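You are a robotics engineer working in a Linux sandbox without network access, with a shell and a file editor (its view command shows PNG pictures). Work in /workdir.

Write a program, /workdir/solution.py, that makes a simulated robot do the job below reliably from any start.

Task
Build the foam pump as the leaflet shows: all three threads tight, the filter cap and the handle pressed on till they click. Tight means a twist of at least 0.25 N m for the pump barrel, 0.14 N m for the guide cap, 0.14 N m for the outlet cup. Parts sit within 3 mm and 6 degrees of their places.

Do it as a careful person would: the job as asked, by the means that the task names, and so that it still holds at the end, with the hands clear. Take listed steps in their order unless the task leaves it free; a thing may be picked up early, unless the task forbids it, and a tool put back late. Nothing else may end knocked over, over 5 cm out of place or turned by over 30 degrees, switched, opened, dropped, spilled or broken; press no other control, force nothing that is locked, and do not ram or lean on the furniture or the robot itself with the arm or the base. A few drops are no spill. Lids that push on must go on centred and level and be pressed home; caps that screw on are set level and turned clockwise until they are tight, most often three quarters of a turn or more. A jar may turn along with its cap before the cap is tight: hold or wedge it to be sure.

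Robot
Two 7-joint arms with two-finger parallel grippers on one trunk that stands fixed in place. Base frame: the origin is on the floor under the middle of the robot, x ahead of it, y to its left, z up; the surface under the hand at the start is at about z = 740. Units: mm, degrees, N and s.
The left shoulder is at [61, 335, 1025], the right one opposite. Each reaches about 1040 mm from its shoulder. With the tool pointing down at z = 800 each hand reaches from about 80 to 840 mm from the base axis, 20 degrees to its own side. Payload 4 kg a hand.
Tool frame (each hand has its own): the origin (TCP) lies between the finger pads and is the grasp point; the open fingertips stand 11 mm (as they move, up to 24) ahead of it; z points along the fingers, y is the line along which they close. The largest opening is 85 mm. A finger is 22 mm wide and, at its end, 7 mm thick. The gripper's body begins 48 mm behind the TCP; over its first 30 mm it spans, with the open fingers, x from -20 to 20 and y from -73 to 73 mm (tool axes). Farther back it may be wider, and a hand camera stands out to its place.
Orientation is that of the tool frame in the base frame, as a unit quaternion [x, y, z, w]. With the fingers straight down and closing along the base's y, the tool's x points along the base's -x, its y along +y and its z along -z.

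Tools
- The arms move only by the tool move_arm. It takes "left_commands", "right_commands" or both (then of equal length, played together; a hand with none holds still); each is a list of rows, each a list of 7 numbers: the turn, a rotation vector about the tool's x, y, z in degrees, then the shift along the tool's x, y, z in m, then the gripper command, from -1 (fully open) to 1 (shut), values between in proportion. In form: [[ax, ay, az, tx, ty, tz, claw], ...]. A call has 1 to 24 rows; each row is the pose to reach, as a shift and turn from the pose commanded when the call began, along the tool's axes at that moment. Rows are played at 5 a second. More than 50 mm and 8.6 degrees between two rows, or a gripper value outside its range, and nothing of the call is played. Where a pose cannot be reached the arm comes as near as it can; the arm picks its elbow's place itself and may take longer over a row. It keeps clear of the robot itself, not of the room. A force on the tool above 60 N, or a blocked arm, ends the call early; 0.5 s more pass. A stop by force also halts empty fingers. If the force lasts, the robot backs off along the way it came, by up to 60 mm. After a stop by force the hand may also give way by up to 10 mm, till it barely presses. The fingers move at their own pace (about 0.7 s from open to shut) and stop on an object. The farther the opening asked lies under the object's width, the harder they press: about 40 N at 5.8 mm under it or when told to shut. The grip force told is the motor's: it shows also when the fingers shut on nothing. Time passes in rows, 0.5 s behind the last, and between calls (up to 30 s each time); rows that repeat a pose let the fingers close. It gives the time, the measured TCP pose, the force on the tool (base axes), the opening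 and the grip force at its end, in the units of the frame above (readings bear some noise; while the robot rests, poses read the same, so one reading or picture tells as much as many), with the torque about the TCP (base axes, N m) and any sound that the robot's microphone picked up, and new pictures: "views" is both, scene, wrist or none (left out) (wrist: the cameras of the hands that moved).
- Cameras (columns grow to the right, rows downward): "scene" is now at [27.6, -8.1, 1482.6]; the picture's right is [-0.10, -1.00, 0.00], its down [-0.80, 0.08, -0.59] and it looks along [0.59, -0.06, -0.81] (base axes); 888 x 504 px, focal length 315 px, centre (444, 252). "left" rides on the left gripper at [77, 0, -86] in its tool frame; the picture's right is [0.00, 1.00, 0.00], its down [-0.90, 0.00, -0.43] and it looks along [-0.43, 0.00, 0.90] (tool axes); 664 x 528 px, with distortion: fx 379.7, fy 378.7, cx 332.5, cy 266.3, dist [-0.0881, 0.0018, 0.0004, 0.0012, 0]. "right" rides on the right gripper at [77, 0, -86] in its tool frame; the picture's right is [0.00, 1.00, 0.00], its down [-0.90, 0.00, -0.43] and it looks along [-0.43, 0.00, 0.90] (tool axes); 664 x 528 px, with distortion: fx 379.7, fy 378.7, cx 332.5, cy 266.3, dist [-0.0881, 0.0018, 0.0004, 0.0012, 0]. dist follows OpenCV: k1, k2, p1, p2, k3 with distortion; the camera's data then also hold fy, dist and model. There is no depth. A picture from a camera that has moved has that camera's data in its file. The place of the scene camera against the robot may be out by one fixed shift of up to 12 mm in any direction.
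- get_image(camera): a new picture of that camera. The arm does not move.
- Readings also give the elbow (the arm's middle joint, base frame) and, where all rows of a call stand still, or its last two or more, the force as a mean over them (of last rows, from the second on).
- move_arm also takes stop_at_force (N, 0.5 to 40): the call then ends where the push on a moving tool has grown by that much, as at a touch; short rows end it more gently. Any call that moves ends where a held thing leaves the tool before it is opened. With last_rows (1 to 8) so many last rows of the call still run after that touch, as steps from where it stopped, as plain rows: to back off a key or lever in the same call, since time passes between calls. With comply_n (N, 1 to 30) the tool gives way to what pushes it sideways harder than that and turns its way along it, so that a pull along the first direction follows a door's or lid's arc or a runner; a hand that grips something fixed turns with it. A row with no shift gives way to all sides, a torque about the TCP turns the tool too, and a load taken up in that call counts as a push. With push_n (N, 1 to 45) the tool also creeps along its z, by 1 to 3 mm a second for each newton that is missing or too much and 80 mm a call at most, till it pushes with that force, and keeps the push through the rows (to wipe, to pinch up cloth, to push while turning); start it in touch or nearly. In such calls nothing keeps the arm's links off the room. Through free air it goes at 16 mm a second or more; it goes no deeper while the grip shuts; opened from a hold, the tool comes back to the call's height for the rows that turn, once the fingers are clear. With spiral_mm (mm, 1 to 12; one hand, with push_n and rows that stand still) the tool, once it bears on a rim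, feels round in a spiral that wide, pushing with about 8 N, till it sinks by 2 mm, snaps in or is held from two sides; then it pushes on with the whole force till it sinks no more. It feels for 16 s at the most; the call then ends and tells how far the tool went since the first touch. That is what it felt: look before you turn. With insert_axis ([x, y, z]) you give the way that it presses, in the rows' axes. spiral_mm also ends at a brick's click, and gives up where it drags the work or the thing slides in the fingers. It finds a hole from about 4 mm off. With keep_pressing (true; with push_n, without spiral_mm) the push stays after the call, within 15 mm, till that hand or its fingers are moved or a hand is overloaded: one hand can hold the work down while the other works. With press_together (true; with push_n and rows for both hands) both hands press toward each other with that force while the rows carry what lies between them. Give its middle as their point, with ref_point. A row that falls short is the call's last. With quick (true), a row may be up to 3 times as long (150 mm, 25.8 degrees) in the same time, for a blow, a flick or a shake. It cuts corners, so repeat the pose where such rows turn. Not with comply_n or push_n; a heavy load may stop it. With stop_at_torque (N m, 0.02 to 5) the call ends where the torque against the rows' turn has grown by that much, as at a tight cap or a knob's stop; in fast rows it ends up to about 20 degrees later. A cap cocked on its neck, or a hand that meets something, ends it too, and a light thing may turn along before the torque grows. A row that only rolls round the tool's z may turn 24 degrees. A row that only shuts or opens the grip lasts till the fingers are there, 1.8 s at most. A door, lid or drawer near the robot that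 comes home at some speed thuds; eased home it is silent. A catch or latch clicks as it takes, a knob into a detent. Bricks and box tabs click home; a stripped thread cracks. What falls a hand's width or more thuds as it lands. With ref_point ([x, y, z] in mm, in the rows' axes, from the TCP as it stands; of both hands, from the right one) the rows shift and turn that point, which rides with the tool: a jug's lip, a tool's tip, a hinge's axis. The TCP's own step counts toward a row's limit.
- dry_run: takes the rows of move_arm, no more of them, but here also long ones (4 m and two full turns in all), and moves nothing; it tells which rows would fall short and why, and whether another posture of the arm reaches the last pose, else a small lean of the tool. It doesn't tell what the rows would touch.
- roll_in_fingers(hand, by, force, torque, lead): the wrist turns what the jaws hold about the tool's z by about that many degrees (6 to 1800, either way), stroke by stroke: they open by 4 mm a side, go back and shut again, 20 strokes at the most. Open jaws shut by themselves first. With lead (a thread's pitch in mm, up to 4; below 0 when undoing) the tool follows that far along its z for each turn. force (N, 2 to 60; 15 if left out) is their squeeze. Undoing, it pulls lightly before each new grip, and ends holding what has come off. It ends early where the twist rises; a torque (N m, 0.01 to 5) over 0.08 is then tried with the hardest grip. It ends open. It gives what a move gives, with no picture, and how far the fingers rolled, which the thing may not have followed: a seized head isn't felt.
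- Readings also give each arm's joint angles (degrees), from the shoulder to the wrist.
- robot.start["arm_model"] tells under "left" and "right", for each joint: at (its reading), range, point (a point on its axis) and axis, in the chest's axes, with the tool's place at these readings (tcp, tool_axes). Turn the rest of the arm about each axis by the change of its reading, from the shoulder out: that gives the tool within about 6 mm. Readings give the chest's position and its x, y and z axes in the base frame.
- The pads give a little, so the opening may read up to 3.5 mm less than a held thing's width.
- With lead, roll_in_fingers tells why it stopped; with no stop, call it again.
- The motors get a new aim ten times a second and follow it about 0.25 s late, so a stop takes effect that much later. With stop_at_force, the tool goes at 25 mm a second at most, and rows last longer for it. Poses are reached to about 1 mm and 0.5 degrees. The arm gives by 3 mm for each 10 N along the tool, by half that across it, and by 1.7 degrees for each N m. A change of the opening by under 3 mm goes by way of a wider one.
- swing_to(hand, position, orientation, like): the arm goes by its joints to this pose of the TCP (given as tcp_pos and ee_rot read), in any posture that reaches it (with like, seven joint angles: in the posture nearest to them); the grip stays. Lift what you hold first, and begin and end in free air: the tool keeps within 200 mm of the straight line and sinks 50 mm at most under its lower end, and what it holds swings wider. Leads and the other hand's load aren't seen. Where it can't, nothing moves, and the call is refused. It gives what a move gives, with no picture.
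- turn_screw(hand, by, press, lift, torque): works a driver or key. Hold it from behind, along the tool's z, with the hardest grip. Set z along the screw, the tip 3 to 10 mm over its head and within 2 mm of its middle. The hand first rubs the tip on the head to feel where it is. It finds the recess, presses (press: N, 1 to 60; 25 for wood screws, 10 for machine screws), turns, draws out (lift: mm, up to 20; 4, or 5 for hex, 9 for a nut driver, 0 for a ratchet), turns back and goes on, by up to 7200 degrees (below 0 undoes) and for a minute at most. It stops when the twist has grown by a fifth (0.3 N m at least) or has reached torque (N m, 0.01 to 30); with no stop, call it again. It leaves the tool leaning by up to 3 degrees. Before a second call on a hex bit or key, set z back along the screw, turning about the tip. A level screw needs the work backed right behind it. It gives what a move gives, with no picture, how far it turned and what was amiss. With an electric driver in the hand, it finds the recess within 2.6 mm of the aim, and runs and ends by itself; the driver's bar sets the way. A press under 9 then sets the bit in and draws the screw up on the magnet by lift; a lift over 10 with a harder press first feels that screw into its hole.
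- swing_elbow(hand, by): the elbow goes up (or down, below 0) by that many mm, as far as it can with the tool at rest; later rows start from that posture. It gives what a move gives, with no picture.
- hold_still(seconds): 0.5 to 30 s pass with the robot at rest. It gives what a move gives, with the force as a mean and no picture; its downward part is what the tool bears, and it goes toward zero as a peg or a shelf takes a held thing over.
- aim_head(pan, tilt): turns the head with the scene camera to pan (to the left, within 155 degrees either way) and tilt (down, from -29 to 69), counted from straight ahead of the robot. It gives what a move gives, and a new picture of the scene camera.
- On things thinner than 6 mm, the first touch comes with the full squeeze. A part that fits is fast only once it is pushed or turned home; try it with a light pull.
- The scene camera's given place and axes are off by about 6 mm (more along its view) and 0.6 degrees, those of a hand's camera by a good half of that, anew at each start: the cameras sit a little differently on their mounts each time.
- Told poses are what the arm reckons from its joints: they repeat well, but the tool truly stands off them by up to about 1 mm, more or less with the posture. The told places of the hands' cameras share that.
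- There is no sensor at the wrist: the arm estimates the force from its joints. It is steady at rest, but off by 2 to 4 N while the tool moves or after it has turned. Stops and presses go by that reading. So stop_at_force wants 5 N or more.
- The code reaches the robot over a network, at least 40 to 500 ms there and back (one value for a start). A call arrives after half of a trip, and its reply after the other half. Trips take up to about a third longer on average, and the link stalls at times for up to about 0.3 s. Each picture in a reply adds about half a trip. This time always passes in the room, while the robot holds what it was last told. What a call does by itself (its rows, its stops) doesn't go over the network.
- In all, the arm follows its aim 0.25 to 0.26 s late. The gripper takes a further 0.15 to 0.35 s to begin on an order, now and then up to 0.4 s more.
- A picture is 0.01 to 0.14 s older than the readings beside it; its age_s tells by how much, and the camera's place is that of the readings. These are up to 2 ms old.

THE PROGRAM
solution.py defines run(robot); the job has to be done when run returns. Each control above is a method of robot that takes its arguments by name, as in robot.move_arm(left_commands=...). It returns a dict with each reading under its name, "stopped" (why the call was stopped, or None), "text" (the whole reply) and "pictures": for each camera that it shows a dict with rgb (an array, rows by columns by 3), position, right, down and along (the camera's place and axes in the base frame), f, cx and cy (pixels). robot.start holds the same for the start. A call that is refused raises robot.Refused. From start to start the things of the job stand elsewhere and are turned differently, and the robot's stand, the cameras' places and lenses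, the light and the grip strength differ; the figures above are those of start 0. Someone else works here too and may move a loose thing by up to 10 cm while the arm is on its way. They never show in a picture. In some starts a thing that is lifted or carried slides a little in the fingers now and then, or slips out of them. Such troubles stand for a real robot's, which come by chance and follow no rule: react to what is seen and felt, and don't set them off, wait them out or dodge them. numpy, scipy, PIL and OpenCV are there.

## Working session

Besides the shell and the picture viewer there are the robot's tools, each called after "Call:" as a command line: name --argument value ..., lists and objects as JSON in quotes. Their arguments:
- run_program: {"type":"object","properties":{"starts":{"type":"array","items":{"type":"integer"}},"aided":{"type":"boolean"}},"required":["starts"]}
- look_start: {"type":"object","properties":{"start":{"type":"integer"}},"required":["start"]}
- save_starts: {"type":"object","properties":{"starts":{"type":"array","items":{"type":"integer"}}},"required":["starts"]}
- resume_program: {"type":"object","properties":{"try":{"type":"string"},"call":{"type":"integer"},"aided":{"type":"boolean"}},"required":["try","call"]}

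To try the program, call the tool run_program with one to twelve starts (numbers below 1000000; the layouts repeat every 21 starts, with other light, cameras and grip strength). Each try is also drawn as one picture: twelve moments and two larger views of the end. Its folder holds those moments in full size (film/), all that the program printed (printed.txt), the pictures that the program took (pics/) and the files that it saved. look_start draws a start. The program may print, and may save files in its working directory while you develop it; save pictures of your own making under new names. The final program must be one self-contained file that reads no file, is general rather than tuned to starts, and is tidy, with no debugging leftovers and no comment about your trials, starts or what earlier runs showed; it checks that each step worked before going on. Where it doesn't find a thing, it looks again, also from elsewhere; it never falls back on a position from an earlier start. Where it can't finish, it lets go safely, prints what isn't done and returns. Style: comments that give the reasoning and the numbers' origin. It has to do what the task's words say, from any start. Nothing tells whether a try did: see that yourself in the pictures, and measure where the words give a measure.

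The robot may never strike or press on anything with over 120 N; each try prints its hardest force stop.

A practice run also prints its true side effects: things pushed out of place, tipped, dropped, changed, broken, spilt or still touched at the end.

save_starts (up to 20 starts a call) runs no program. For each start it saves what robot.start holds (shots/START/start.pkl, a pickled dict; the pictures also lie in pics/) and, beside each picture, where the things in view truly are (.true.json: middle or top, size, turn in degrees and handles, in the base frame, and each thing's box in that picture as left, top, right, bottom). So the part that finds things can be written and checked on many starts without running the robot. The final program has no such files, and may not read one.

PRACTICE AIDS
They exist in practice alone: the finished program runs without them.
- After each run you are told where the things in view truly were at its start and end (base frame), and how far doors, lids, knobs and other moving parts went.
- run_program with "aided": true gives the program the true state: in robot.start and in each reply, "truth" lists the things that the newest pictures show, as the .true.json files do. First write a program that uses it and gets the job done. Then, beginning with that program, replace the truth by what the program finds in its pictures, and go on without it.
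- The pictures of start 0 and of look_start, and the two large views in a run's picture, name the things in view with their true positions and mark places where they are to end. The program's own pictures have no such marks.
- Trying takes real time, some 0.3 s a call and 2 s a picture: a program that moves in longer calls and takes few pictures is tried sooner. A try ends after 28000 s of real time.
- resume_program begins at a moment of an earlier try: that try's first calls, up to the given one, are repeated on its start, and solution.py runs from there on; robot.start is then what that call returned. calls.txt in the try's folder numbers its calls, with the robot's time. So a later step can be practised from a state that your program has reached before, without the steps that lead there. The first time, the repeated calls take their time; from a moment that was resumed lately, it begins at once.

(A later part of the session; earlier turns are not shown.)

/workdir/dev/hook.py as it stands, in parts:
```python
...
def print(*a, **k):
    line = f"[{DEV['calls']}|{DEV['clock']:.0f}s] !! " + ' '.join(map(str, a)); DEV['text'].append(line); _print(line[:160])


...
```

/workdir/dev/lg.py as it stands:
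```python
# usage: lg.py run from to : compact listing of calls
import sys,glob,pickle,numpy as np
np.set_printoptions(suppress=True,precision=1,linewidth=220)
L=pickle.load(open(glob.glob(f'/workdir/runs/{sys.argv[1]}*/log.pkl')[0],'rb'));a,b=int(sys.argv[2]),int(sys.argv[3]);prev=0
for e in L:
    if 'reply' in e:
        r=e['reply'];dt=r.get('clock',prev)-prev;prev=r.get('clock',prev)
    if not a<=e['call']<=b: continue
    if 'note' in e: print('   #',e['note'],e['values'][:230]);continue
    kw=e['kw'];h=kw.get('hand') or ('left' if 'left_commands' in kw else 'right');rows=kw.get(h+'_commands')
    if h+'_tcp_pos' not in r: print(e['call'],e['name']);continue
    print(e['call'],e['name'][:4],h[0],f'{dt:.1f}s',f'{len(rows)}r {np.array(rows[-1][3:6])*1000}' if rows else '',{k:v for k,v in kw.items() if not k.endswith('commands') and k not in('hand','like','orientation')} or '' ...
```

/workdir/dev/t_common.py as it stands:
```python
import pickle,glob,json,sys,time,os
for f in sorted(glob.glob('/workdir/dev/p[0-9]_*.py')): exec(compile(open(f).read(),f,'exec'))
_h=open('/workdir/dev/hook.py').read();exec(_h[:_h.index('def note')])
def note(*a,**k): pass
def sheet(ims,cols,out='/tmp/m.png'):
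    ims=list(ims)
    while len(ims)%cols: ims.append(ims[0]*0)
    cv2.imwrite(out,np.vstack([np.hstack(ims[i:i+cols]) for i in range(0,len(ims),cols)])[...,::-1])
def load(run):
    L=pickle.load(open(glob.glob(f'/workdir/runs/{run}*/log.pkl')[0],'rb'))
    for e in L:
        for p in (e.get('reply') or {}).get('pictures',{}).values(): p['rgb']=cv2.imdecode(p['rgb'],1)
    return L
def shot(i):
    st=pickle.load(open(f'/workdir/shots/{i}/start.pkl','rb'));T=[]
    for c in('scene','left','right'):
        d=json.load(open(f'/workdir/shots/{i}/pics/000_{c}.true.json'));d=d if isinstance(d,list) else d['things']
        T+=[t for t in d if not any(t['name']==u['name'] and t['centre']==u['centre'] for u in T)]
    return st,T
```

```bash
cd /workdir/runs; grep -h -A3 "\] hold barrel seal" 022*/notes.txt | grep "hold\|insert" | cut -c1-140 | sed 's/|[0-9]*s\]/]/' | head -32; cd ../dev; python3 lg.py 023_start82 150 170 | cut -c1-230 | grep -v "# step"; python3 - <<'E'
from t_common import *
L=load('023_start82');r=[e for e in L if e['call']==169 and 'reply' in e][0]['reply'];print(r['text'][:900])
E
```

```text
[108] hold barrel seal [-0.7  0.1  0.7]y0 [-1.5 -0.   0.8]/5@180 0.53 fit=0.45 ERR [-0.5 -0.4 -1.6] z811 t4 y-99
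[110] insert barrel seal 3.03 [ 0.2 -0.1  3.7] [-1.5  1.   2.2] None ERR [ 0.5 -0.1 -1.5] z767 t8 y-100
[104] hold barrel seal [ 0.2 -0.1 -0.9]y0 [-0.3 -0.1  0.1]/2@-180 0.64 fit=0.71 ERR [ 0.4 -0.5  1. ] z811 t1 y-85
[106] insert barrel seal 5.02 [ 0.4 -0.   5.1] [ 0.5 -0.1  2.5] None ERR [ 0.6 -0.5  1. ] z770 t1 y-85
[117] hold barrel seal [ 0.5 -0.1 -1.4]/1@-180 [ 0.4 -0.1 -1.3]/2@-180 0.74 fit=0.66 ERR [ 0.3 -0.   0.2] z812 t1 y-65
[119] insert barrel seal 5.64 [ 0.2 -0.1  5.4] [ 0.8 -1.   0. ] None ERR [ 0.7  0.1 -0.2] z770 t1 y-65
[92] hold barrel seal [-0.7 -0.  -0.1]y-0 [-1.8 -0.1 -0.2]/6@180 0.43 fit=0.38 ERR [ 0.3  0.1 -3.5] z811 t6 y-105
[94] insert barrel seal 1.77 [ 0.1 -0.8 11.1] [ 1.2 -2.7 -0.1] None ERR [ 0.1  0.4 -3.2] z772 t13 y-105
[97] hold barrel seal [ 0.3 -0.2  0.3]y-0 [-0.4 -0.3 -1.6]/15@180 0.52 fit=0.38 ERR [-0.5  1.4 -1.5] z806 t12 y-105
[99] insert barrel seal 3.84 [ 0.4 -0.4 14.8] [-1.4 -0.6  0.2] None ERR [ 0.4  0.7 -2.5] z781 t4 y-103
[102] hold barrel seal [ 0.8  0.1 -1.3]y0 [ 0.4 -0.2 -0.5]/6@180 0.62 fit=0.46 ERR [ 1.1  0.2 -1.4] z811 t4 y-103
[105] insert barrel seal 4.87 [-0.4 -0.3  4.7] [ 0.1 -0.2  0.9] None ERR [ 0.4  0.4 -1.9] z769 t5 y-103
[100] hold barrel seal [ 0.8  0.1 -1.5]/1@180 [ 0.5  0.1 -0.9]/2@-180 0.78 fit=0.73 ERR [-0.2 -0.   0.6] z812 t1 y-100
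[105] insert barrel seal 5.64 [-0.6  0.3  5.1] [-0.7 -1.7  1. ] None ERR [-0.5 -0.   0.7] z770 t1 y-100
[94] hold barrel seal [ 0.7  0.  -1.1]/1@-180 [ 0.5  0.  -0.8]/1@180 0.80 fit=0.81 ERR [-0.3 -0.3  0.5] z812 t0 y-72
[96] insert barrel seal 5.13 [ 0.3 -0.5  5. ] [0.4 0.2 1.7] None ERR [-1.   0.3  0.5] z770 t1 y-72
[97] hold barrel seal [-0.3 -0.2 -0.7]y-0 [-0.8  0.  -0.1]/3@-180 0.54 fit=0.48 ERR [-0.1 -0.9 -0.8] z811 t2 y-66
[99] insert barrel seal 4.71 [0.1 0.3 4.8] [ 0.9 -0.1  1.3] None ERR [-0.5 -0.3 -0.4] z770 t2 y-66
[100] hold barrel seal [ 0.2 -0.1 -0.9]y-0 [-0.1  0.1 -0.7]/2@-180 0.72 fit=0.56 ERR [-1.3 -1.1 -0. ] z810 t2 y-85
[105] insert barrel seal 5.45 [0.  0.1 4.9] [-2.4  0.4 -1.6] None ERR [-1.4 -0.7 -0.3] z770 t2 y-84
[99] hold barrel seal [ 0.3  0.  -1. ]/1@-180 [ 0.1  0.  -0.5]/1@180 0.82 fit=0.80 ERR [-0.3 -0.1  0.6] z809 t1 y-56
[103] insert barrel seal 5.11 [-0.3  0.7  5.3] [ 1.4 -0.9 -0.7] None ERR [-0.6 -0.  -0. ] z770 t1 y-56
[109] hold barrel seal [-0.2  0.2 -0.4]y0 [-0.5  0.1 -0.1]/2@-180 0.45 fit=0.51 ERR [ 0.1  0.6 -1.1] z811 t4 y-83
[111] insert barrel seal 4.27 [0.3 0.  4. ] [ 0.  -1.1 -0.9] None ERR [ 1.1 -0.5 -1.1] z769 t4 y-84
[98] hold barrel seal [ 0.1 -0.1 -0.3]y-0 [-0.  -0.1  0. ]/1@180 0.75 fit=0.74 ERR [-0.5  0.1 -0.6] z811 t1 y-89
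[102] insert barrel seal 4.83 [0.6 0.1 5.1] [-0.2  0.3  1. ] None ERR [ 0.1 -0.2  0.1] z771 t1 y-88
[132] hold barrel seal [ 0.1 -0.  -0.6]y-0 [ 0.1 -0.3 -0.9]/3@-180 0.66 fit=0.46 ERR [0.2 0.9 0.1] z812 t2 y-98
[135] insert barrel seal 5.54 [ 0.4 -0.2  5.4] [0.9 0.8 2.6] None ERR [0.7 0.8 0.1] z770 t3 y-98
150 move r 1.1s 1r [0. 0. 0.] {'views': 'wrist'} [457.3, 1.2, 820.2] w 85.2 g 0.0 F [-2.9, -1.9, -1.6]  
   # measure filter cap 0.45 [445.9  -0.6 760.2]/89@-38 fit=0.35 ERR [ 5.7 -4.8  5.4] z740 t0 y105
   # plan filter cap right [-217.7  -27.     0. ] -225 [460.    0.  740.1] 0.00
151 move r 4.5s 7r [16.9 10.6  1. ]  [465.3, -15.8, 811.1] w 63.2 g 0.0 F [-0.4, -0.3, -1.0]  
152 move r 1.2s 2r [-0.4 -0.1 -0. ]  [465.0, -15.3, 811.2] w 63.2 g 0.0 F [-0.6, -1.5, -0.9]  
153 move r 2.7s 2r [18.7  0.1 36.7] {'stop_at_force': 9} [464.8, -15.0, 770.3] w 63.2 g 0.1 F [0.2, -0.6, 0.8]  
154 move r 2.2s 1r [-0.  0.  0.]  [464.9, -15.0, 770.7] w 44.5 g 36.0 F [-0.6, -0.6, 0.6]  
   # grip filter cap 44.50 36.00 [-0.6 -0.6  0.6]
155 get_image
   # tall outlet cup [0.  0.8] [10.4  8.2] ERR [-0.4  0.   0.6] z740 t0 y-16
   # tall pump barrel [0.  0.9] [10.4  3.2] ERR [ 1.3 -0.1  0.8] z740 t0 y85
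   # tall piston [0.  0.5] [10.4  6.7] ERR [-11.3  -6.4  -0.4] z740 t0 y-131
156 move r 5.2s 18r [-27.1 -10.4  -1.9]  [453.2, 7.2, 784.7] w 44.5 g 35.9 F [-0.1, -1.4, 1.4]  
157 move r 1.0s 1r [0. 0. 0.] {'views': 'wrist'} [453.1, 7.4, 784.9] w 44.5 g 36.2 F [0.1, -0.8, 1.4]  
   # hold filter cap [ 0.2  0.  -0.3]y0 [-4.1  0.2 13.9]/18@180 0.36 fit=0.30 ERR [-3.8  3.3  7.3] z737 t89 y46
158 move r 2.7s 6r [-11.4   0.3   6.1]  [452.5, 7.9, 777.9] w 44.5 g 36.2 F [-2.2, 0.3, 15.6]  
159 move r 1.6s 7r [-12.5   0.3   7.4] {'stop_at_force': 7} [452.7, 8.4, 777.3] w 44.5 g 35.6 F [0.2, -0.2, 0.4] stopped in row 4 (right hand): the force on the tool changed by as much as was asked; the commanded pose now lies on 
160 move r 1.9s 1r [-0. -0. -0.]  [452.8, 8.4, 777.3] w 63.2 g 0.1 F [0.4, -0.1, -0.8]  
161 move r 1.3s 2r [18.6  0.  -9.9]  [453.1, 7.6, 798.3] w 63.2 g 0.2 F [-0.1, 0.7, -1.5]  
162 move r 10.2s 24r [343.7 340.8 108.7]  [394.5, -415.2, 1050.7] w 63.2 g 0.1 F [0.1, -1.7, -1.5]  
163 move r 2.6s 8r [-91.1 -23.8 -69.5]  [379.7, -520.6, 1099.5] w 63.2 g 0.1 F [1.8, 0.4, -0.4]  
164 move l 4.9s 20r [ 319.7 -383.6  284. ]  [467.1, 29.6, 812.6] w 85.2 g 0.0 F [-0.7, 1.2, 0.1]  
165 move l 1.0s 1r [-0.  0.  0.] {'views': 'wrist'} [467.2, 29.7, 813.0] w 85.2 g 0.0 F [-0.9, 1.9, 0.4]  
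   # measure filter cap 0.35 [460.3   4.2 739.5]/2@-150 fit=0.30 ERR [-4.1  5.  -8.5] z732 t90 y45
166 move l 4.7s 17r [  36.7   38.4 -157.4]  [420.2, 3.3, 970.9] w 85.2 g 0.1 F [0.2, -0.7, -1.7]  
167 move l 1.0s 1r [0. 0. 0.] {'views': 'wrist'} [420.2, 3.3, 971.0] w 85.2 g 0.0 F [0.3, -1.1, -1.8]  
   # sight filter cap 0.59 [453.4   7.  762.6]/90@-36 ERR [ 1.6 -0.9 -0.4] z732 t90 y45
168 move l 6.4s 18r [  86.3  510.8 -130. ]  [379.9, 520.5, 1100.8] w 85.2 g 0.0 F [-1.6, -0.3, -0.5]  
169 move r 6.9s 24r [344.5 376.6 200. ]  [440.8, -58.9, 899.3] w 85.2 g 0.0 F [-1.3, -0.5, -2.9]  
170 move r 2.5s 9r [ 25.3 -67.8  75.7]  [440.9, -58.9, 900.7] w 85.2 g 0.0 F [-1.6, -0.3, -3.0]  
clock: 442.6
left_tcp_pos: [379.9, 520.4, 1100.8]
left_ee_rot: [-0.422, 0.907, 0.0, 0.0]
left_wrist_force: [-0.5, 1.2, -1.4]
left_moment: [0.09, -0.2, -0.13]
left_grip_width: 85.2
left_gripper_force: 0.0
left_joint angles: [-49.1, 9.3, -21.9, 87.0, 3.5, 84.4, 157.3]
left_elbow: [97.9, 383.0, 1439.9]
right_tcp_pos: [440.8, -58.9, 899.3]
right_ee_rot: [0.97, -0.127, -0.204, -0.027]
right_wrist_force: [-1.3, -0.5, -2.9]
right_moment: [0.04, -0.07, -0.05]
right_grip_width: 85.2
right_gripper_force: 0.0
right_joint angles: [60.8, 69.2, 89.9, 79.1, 112.3, -117.4, -175.4]
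right_elbow: [263.0, 9.0, 1168.2]
right hand out of reach, approached as far as the arm can: row 23 (row 23: joint 6, 7 at its end (1 is at the shoulder); short by 22.0 mm and 7.0 degrees)
right joints allow a turn about the tool's z of: [0.0, -360.0]
chest position: [-0.0, -0.1, 1024.7]
chest axes: [[1.0, 0.0, 0.0], [0.0, 1.0
```

```bash
cd /workdir/dev; ls; wc -l p*.py; cat p1_shapes.py p2_parts.py
```

```text
b1.py
b2.py
b3.py
b4.py
b5.py
b6.py
b7.py
c1.py
c2.py
c3.py
cal6L.npy
col.py
d1.py
d2.py
d3.py
d4.py
d5.py
e1.py
e2.py
e3.py
e4.py
e5.py
ed.py
f1.py
f2.py
f3.py
f4.py
f5.py
f6.py
g1.py
g2.py
g3.py
g4.py
hook.py
lg.py
lib0.py
lib1.py
mk.py
mont.py
n1.py
old
p1_shapes.py
p2_parts.py
p3_vision.py
p4_arm.py
p5_bench.py
p6_plan.py
p7_steps.py
s1.py
s2.py
s3.py
s4.py
shots.py
t1.py
t2.py
t3.py
t4.py
t5.py
t6.py
t7.py
t_common.py
v0.py
v1.py
v2.py
x1.py
x2.py
  261 p1_shapes.py
  131 p2_parts.py
  261 p3_vision.py
  145 p4_arm.py
  329 p5_bench.py
  152 p6_plan.py
  319 p7_steps.py
 1598 total
"""Build the foam pump in the order of its leaflet.

Every part is a turned shape, so it is found by its colour and then placed to a fraction of a
millimetre by laying its outline on the edges of a hand camera's picture. Each part is looked at
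just before it is gripped, again in the fingers together with its seat, and once more when it is
in place. Units are mm, degrees and N; poses are 4 x 4 matrices in the base frame.
"""
import copy
import functools
import itertools

import cv2
import numpy as np
from scipy.ndimage import maximum_filter, maximum_filter1d
from scipy.spatial import ConvexHull
from scipy.spatial.transform import Rotation


class Trouble(Exception):
    """A step did not work; it may be tried again after a new look."""


# ------------------------------------------------------------------------------------- poses

UP = np.array([0.0, 0.0, 1.0])
FINGERS_DOWN = np.diag([-1.0, 1.0, -1.0])


def pose(position=(0, 0, 0), rotation=np.eye(3)):
    matrix = np.eye(4)
    matrix[:3, :3], matrix[:3, 3] = rotation, position
    return matrix


def turn(yaw, tilt=0.0, lean=0.0):
    return Rotation.from_euler("ZYX", [yaw, tilt, lean], degrees=True).as_matrix()


def attitude(yaw, tilt=0.0, lean=0.0):
    """Tool axes. At yaw 0 the camera is on the robot's side; a tilt above 0 lifts the camera."""
    return turn(yaw, tilt, lean) @ FINGERS_DOWN


def nudge(six):
    """The pose made of a shift and a rotation vector."""
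    return pose(six[:3], cv2.Rodrigues(np.radians(np.asarray(six[3:], float)))[0])


def shifted(matrix, by):
    return pose(matrix[:3, 3] + by, matrix[:3, :3])


def inverse(matrix):
    return np.linalg.inv(matrix)


def carry(matrix, points):
    return points @ matrix[:3, :3].T + matrix[:3, 3]


def turned(matrix, yaws):
    return [matrix @ pose(rotation=turn(yaw)) for yaw in yaws]


def length(vectors):
    return np.linalg.norm(vectors, axis=-1)


def unit(vectors):
    return vectors / (length(vectors)[..., None] + 1e-9)


def slant(matrix):
    """The angle between a thing's axis and the vertical."""
    return float(np.degrees(np.arccos(np.clip(matrix[2, 2], -1, 1))))


def askew(matrix):
    """Neither upright nor upside down."""
    return 6 < slant(matrix) < 174


def heading(vector):
    return np.degrees(np.arctan2(vector[1], vector[0]))


def steps(reach, step):
    count = int(round(reach / step))
    return np.arange(-count, count + 1) * float(step)


# ------------------------------------------------------------------------------------ shapes

class Turned:
    """A body of revolution about z, given by the corners (radius, height) of its section."""
    CELL = 0.2

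    def __init__(self, *section):
        self.section = np.array(section, float)
        self.radius, self.height = self.section.max(axis=0)
        # The section as a bitmap, a little shrunk so that a surface does not hide itself.
        cells = np.zeros((int(self.height / self.CELL) + 9, int(self.radius / self.CELL) + 9), np.uint8)
        cv2.fillPoly(cells, [np.round(self.section / self.CELL).astype(np.int32) + (0, 4)], 1)
        self.cells = cv2.erode(cells, np.ones((3, 3), np.uint8)).astype(bool)
        self.sides = list(zip(self.section, np.roll(self.section, -1, axis=0)))

    @staticmethod
    def circle(radius, height, spacing):
        angle = np.linspace(0, 2 * np.pi, max(8, int(2 * np.pi * radius / spacing)), endpoint=False)
        cos, sin = np.cos(angle), np.sin(angle)
        return np.c_[radius * cos, radius * sin, height + 0 * cos], np.c_[-sin, cos, 0 * cos]

    def edges(self, eye, spacing):
        """Points and directions of the rims, and of the lines where the walls turn out of sight."""
        found = [self.circle(r, z, spacing) for r, z in self.section if r > 0]
        for (r0, z0), (r1, z1) in self.sides:
            if abs(z1 - z0) < 2 * spacing or min(r0, r1) == 0:
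                continue
            cosine = (r0 + (r1 - r0) / (z1 - z0) * (eye[2] - z0)) / (np.hypot(*eye[:2]) + 1e-6)
            for sign in (-1, 1) if abs(cosine) < 1 else ():
                angle = np.arctan2(eye[1], eye[0]) + sign * np.arccos(cosine)
                a, b = (np.array([r * np.cos(angle), r * np.sin(angle), z]) for r, z in ((r0, z0), (r1, z1)))
                found.append(line(a, b, spacing))
        return tuple(np.vstack(column) for column in zip(*found))

    def skin(self, spacing):
        """Points spread over the surface."""
        rings = [line(np.r_[a, 0], np.r_[b, 0], spacing)[0] for a, b in self.sides if max(a[0], b[0]) > 0]
        return np.vstack([self.circle(r, z, spacing)[0] for r, z, _ in np.vstack(rings)])

    def hides(self, points, eye):
        """Which points the body hides from the eye, by stepping along each line of sight."""
        sight = unit(eye - points)
        middle, reach = UP * self.height / 2, np.hypot(self.radius, self.height / 2)
        nearest = ((middle - points) * sight).sum(axis=1)
        near = (length(points + nearest[:, None] * sight - middle) < reach) & (nearest > -reach)
        along = np.maximum(nearest[near] - reach, 0.7)[:, None] + np.arange(0, 2 * reach, 0.9)
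        walk = points[near, None] + along[..., None] * sight[near, None]
        rows = np.clip(walk[..., 2] / self.CELL + 4.5, 0, len(self.cells) - 1).astype(int)
        columns = np.minimum(np.hypot(walk[..., 0], walk[..., 1]) / self.CELL + 0.5, self.cells.shape[1] - 1)
        hidden = np.zeros(len(points), bool)
        hidden[near] = self.cells[rows, columns.astype(int)].any(axis=1)
        return hidden

    def gap(self, points):
        """Distance of the points from the surface; far off, from the enclosing cylinder."""
        flat = np.c_[np.hypot(points[:, 0], points[:, 1]), points[:, 2]]
        apart = length(np.maximum(np.maximum(flat - (self.radius, self.height), -flat), 0))
        near = apart < 30
        a, side = self.section, np.roll(self.section, -1, axis=0) - self.section
        off = flat[near, None] - a
        share = np.clip((off * side).sum(axis=2) / (side * side).sum(axis=1), 0, 1)
        apart[near] = length(off - share[..., None] * side).min(axis=1)
        return apart

    def rests(self):
        """The poses in which it can lie on a level surface at height 0, upright first: one for
        each side of the section's convex hull that is long enough to carry it."""
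        both = np.vstack([self.section, self.section * (-1, 1)])
        hull = ConvexHull(both)
        sides = [(np.degrees(np.arctan2(abs(r), -z)), -offset) for (r, z, offset), (i, j)
                 in zip(hull.equations, hull.simplices) if r > -1e-6 and length(both[i] - both[j]) > 8]
        return [pose(UP * height, turn(0, angle)) for angle, height in sorted(sides)]


class Ball(Turned):
    def __init__(self, radius):
        angle = np.linspace(0, np.pi, 13)
        super().__init__(*zip(np.round(radius * np.sin(angle), 3), radius - radius * np.cos(angle)))

    def edges(self, eye, spacing):
        sight = unit(eye - UP * self.radius)
        across = unit(np.cross(sight, [0.6, 0.8, 0.0]))
        axes = np.array([across, np.cross(sight, across), sight])
        points, directions = self.circle(self.radius, 0, spacing / 2)
        return points @ axes + UP * self.radius, directions @ axes

    def rests(self):
        return [pose()]


class Block:
    """A box between two corners."""

    def __init__(self, low, high):
        self.low, self.high = np.minimum(low, high).astype(float), np.maximum(low, high).astype(float)

    def edges(self, eye, spacing):
        """The border of the top face."""
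        (x0, y0, _), (x1, y1, z) = self.low, self.high
        corners = np.array([[x0, y0, z], [x1, y0, z], [x1, y1, z], [x0, y1, z]])
        found = [line(a, b, 2 * spacing) for a, b in zip(corners, np.roll(corners, -1, axis=0))]
        return tuple(np.vstack(column) for column in zip(*found))

    def skin(self, spacing):
        ticks = [np.linspace(a, b, 2 + int((b - a) / spacing)) for a, b in zip(self.low, self.high)]
        grid = np.stack(np.meshgrid(*ticks), axis=-1).reshape(-1, 3)
        return grid[((grid == self.low) | (grid == self.high)).any(axis=1)]

    def hides(self, points, eye):
        sight = unit(eye - points) + 1e-9
        a, b = (self.low + 0.2 - points) / sight, (self.high - 0.2 - points) / sight
        enter = np.maximum(np.minimum(a, b).max(axis=1), 0.7)
        return enter < np.minimum(np.maximum(a, b).min(axis=1), length(eye - points))

    def gap(self, points):
        out = np.maximum(self.low - points, points - self.high)
        return length(np.maximum(out, 0)) + np.minimum(out.max(axis=1), 0)


def line(a, b, spacing):
    count = max(1, int(length(b - a) / spacing))
    return a + (np.arange(count)[:, None] + 0.5) / count * (b - a), np.tile(unit(b - a), (count, 1))


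# A "solid" is a list of (shape, pose) pairs.

def placed(solid, matrix):
    return [(shape, matrix @ local) for shape, local in solid]


def top(solid):
    """The height of its highest point."""
    return max(carry(at, shape.skin(5))[:, 2].max() for shape, at in solid)


def gaps(solid, points):
    """The distance of each point from the solid."""
    return np.min([np.full(len(points), np.inf)] + [shape.gap(carry(inverse(at), points)) for shape, at in solid], axis=0)


def gap(solid, points):
    return gaps(solid, points).min()


def finger_tip(opening):
    """How far the fingertips stand ahead of the TCP: 11 mm when open, and they swing forward on
    links of 57.5 mm to 24 mm when shut."""
    return np.sqrt(57.5 ** 2 - (opening / 2 - 5.5) ** 2) - 33


def hand_solid(opening, whole=False):
    """The fingers in the tool frame; if whole, also the body, the wrist and the camera.
    Sizes are those of the robot's description, filled in from side views of the hand."""
    y, tip = opening / 2, finger_tip(opening)
    blocks = [Block((-20, -40, -80), (20, 40, -48))]
    for s in (-1, 1):
        blocks += [Block((-11, s * y, tip - 38), (11, s * (y + 7.5), tip)),
                   Block((-7.5, s * (y + 7), tip - 38), (7.5, s * (y + 15), tip - 6)),
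                   Block((-19, s * y, -60), (19, s * (y + 30), tip - 38)),
                   Block((-19, s * 20, -80), (19, s * 73, -40))]
    if whole:
        blocks += [Block((-42, -42, -330), (42, 42, -70)), Block((-62, -22, -135), (0, 22, -85)),
                   Block((58, -20, -120), (100, 20, -74)), Block((0, -50, -195), (75, 50, -145))]
    return [(block, pose()) for block in blocks]


@functools.lru_cache(maxsize=None)
def hand_cloud(opening):
    """Points over the whole hand, the closer the nearer to the fingertips."""
    return np.vstack([block.skin(6 if block.high[2] > 0 else 16) for block, _ in hand_solid(opening, whole=True)])


# ---------------------------------------------------------------------------------- the pump

class Kind:
    """A kind of part. Its section is measured from close pictures, its foot at height 0.

    width, grip: the diameter that the fingers hold, and the height of the hold's middle.
    depth: how far the fingertips should reach past that middle.
    bare: the height from which on it is bare metal instead of its colour.
    """

    def __init__(self, name, colour, width, grip, depth, shape, either_way=False, bare=np.inf):
        self.name, self.colour, self.width, self.grip, self.depth = name, colour, width, grip, depth
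        self.shape, self.either_way = shape, either_way
        self.solid = [(shape, pose())]
        coat = shape.skin(2)[shape.skin(2)[:, 2] < bare]
        self.coat = coat[np.linspace(0, len(coat) - 1, 89).astype(int)]

    def flipped(self, at):
        return at @ pose(UP * self.shape.height, turn(0, 180))

    def ways(self):
        """Every way in which it can lie, the yaws so close that its ends move by 7 mm at most."""
        rests = [rest for rest in self.shape.rests() if slant(rest) < 91 or not self.either_way]
        count = int(np.pi * max(self.shape.height, 2 * self.shape.radius) / 7)
        return [pose(rotation=turn(yaw)) @ rest for rest in rests
                for yaw in (np.arange(count) * 360 / count if askew(rest) else [0])]


MARBLE = Kind("marble", "blue", 16, 7.7, 6, Ball(7.7), either_way=True)
CAGE = Kind("valve cage", "white", 23.6, 13, 5.5, Turned(
    (9.4, 0), (11.3, 0), (11.9, 1.1), (11.9, 18.6), (2.6, 19.3), (2.8, 17), (9, 17)))
FILTER = Kind("air filter", "dark", 30, 19, 6, Turned(
    (0, 0), (13.8, 0), (14.9, 1.8), (14.8, 24.7), (13.6, 26.3), (0, 26.3)), either_way=True)
SEAL = Kind("barrel seal", "dark", 57, 2.5, 5.5, Turned(
    (22.5, 0), (28, 0), (28.6, 2.9), (22.5, 4.7)), either_way=True)
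FILTER_CAP = Kind("filter cap", "green", 45, 19, 11, Turned(
    (19.8, 0), (22.5, 0), (22.5, 28.5), (21, 30), (0, 30), (0, 27), (19.8, 27)))
CUP = Kind("outlet cup", "blue", 41.2, 19, 11, Turned(
    (17.5, 0), (20.7, 0), (21, 25), (17.9, 30.5), (18.4, 46.9), (15.1, 46.9), (13.8, 31), (11.4, 31), (4.7, 31),
    (4.7, 27), (17.5, 27)))
BARREL = Kind("pump barrel", "red", 50.6, 85, 15, Turned(
    (22.4, 0), (27.5, 0), (27.5, 15.1), (25.4, 17.3), (25.1, 104.2), (22.9, 105.3)))
PISTON = Kind("piston", "dark", 12, 105, 16, Turned(
    (0, 0), (21.2, 0), (21.1, 11.4), (6.1, 11.9), (5.9, 123.6), (4.8, 125), (0, 125)), bare=12.5)
GUIDE_CAP = Kind("guide cap", "yellow", 58.2, 9, 7, Turned(
    (26, 0), (29.1, 0), (28.6, 16), (11, 16), (11, 20.9), (10, 21.9), (6.4, 21.9), (6.4, 14.5), (26, 13)))
BUFFER = Kind("rubber buffer", "orange", 27.5, 5.5, 4, Turned(
    (7, 0), (13.7, 0), (14, 9.3), (12.9, 10.8), (7.6, 10.8), (6.5, 9.2)), either_way=True)
HANDLE = Kind("pump handle", "white", 48, 18, 10, Turned(
    (6.5, 0), (12, 0), (12.5, 8), (24, 13.8), (24, 22.5), (22, 25.6), (0, 27), (0, 20), (6.5, 20)))

# The base: a plate with its three stations along x, seen from the robot AIR IN on the left.
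PLATE_TOP = 17
INLET, MIDDLE, OUTLET = -78, 0, 78
PLATE = Block((-114.7, -54.9, 0), (114.7, 54.9, 14))  # to the middle of its rounded edge
STATIONS = {
    INLET: Turned((15.9, PLATE_TOP), (19, PLATE_TOP), (19, 32.1), (15.9, 31.7)),
    MIDDLE: Turned((0, PLATE_TOP), (30, PLATE_TOP), (30.1, 26.1), (21.2, 26.1), (20.6, 44), (12.7, 42.3),
                   (12.6, 37.7), (5.4, 37.3), (5.4, 32), (0, 32)),
    OUTLET: Turned((0, PLATE_TOP), (22, PLATE_TOP), (22.1, 32.2), (16.3, 32.5), (15.3, 44.9), (12.6, 43.4),
                   (12.6, 38.8), (5.4, 38.7), (5.4, 34), (0, 34))}
BASE = [(PLATE, pose())] + [(shape, pose((x, 0, 0))) for x, shape in STATIONS.items()]

# The board has two rails across it; its frame is that of the seal that lies on them.
RAIL_TOP, BOARD_TOP = 18, 8
PLANK = Block((-39.5, -38, 0), (140.5, 38, BOARD_TOP))
BOARD = [(PLANK, pose())] + [(Block((x - 3, -30, 0), (x + 3, 30, RAIL_TOP)), pose()) for x in (-15, 15)]

# The leaflet leans back by 30 degrees on a prop; its frame is at the middle of its lower edge.
# It is seen only from afar, so as an obstacle it is taken 10 mm larger.
SHEET = [(Block((0, -210, -6), (305, 210, 0)), pose(rotation=turn(0, -60)))]
LEAFLET = [(Block((-10, -220, -40), (315, 220, 10)), SHEET[0][1]), (Block((40, -220, 0), (200, 220, 90)), pose())]


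class Part:
    """A step of the leaflet, and where its part is. Heights count from the table.

    level: the part's foot when it is home. mouth: the top of what it goes into or over.
    rim: what the fingertips must stay above. twist: for a thread, the least torque asked for.
    """

    def __init__(self, kind, station, level, mouth, rim, twist=None, clicks=False):
        self.kind, self.station, self.level, self.mouth, self.rim = kind, station, level, mouth, rim
        self.twist, self.clicks = twist, clicks
        self.rise = mouth - level
        # Set on loosely, a thread stands three turns high, and a catch rests on its bead.
        self.slack = 3 * PITCH if twist else 2 if clicks else 0
        self.at, self.last, self.itself = None, None, self
        self.fell, self.seated, self.fitted, self.failures = False, False, False, 0

    def moved_to(self, at):
        """The same part as if it stood elsewhere."""
        other = copy.copy(self)
        other.at = at
        return other

    def lose(self, near, fell=False):
        self.at, self.last, self.fell, self.seated = None, near, self.fell or fell, False

    def seat(self, base):
        return base @ pose((self.station, 0, self.level))

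    def try_seat(self, base):
        """A lost part may have landed on its seat: the next look there will tell."""
        self.at, self.seated = shifted(self.seat(base), UP * self.rise), True

    def perches(self, base, tilts):
        """Poses on its seat, from home up to the mouth, leaning by these angles to any side."""
        middle = UP * self.kind.shape.height / 2
        return [self.seat(base) @ pose(middle + UP * lift, turn(yaw, tilt)) @ pose(-middle)
                for lift in np.arange(0, self.rise + 7, 3 if tilts == [0] else 6)
                for tilt in tilts for yaw in (range(0, 360, 45) if tilt else [0])]

    def solid(self):
        return placed(self.kind.solid, self.at)


PITCH = 2
HOME = 3.5  # a look tells a height to about 2.5 mm; what hangs on its way stands 5 mm high or more


def leaflet_steps():
    return [Part(MARBLE, MIDDLE, 36, 44.5, 44.5), Part(MARBLE, OUTLET, 37, 45.5, 45.5),
            Part(CAGE, MIDDLE, 37.8, 52, 44.5), Part(CAGE, OUTLET, 38.6, 53, 45.5),
            Part(FILTER, INLET, 16.7, 32.5, 32.5), Part(SEAL, MIDDLE, 26.5, 57.5, 26.5),
            Part(FILTER_CAP, INLET, 17.5, 43, 17, clicks=True), Part(CUP, OUTLET, 33.1, 58.5, 32.7, twist=0.14),
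            Part(BARREL, MIDDLE, 31.9, 57.5, 31.7, twist=0.25), Part(PISTON, MIDDLE, 56.7, 137, 137),
            Part(GUIDE_CAP, MIDDLE, 125.7, 182, 0, twist=0.14), Part(BUFFER, MIDDLE, 147.2, 182, 141),
            Part(HANDLE, MIDDLE, 167.3, 182, 0, clicks=True)]
```

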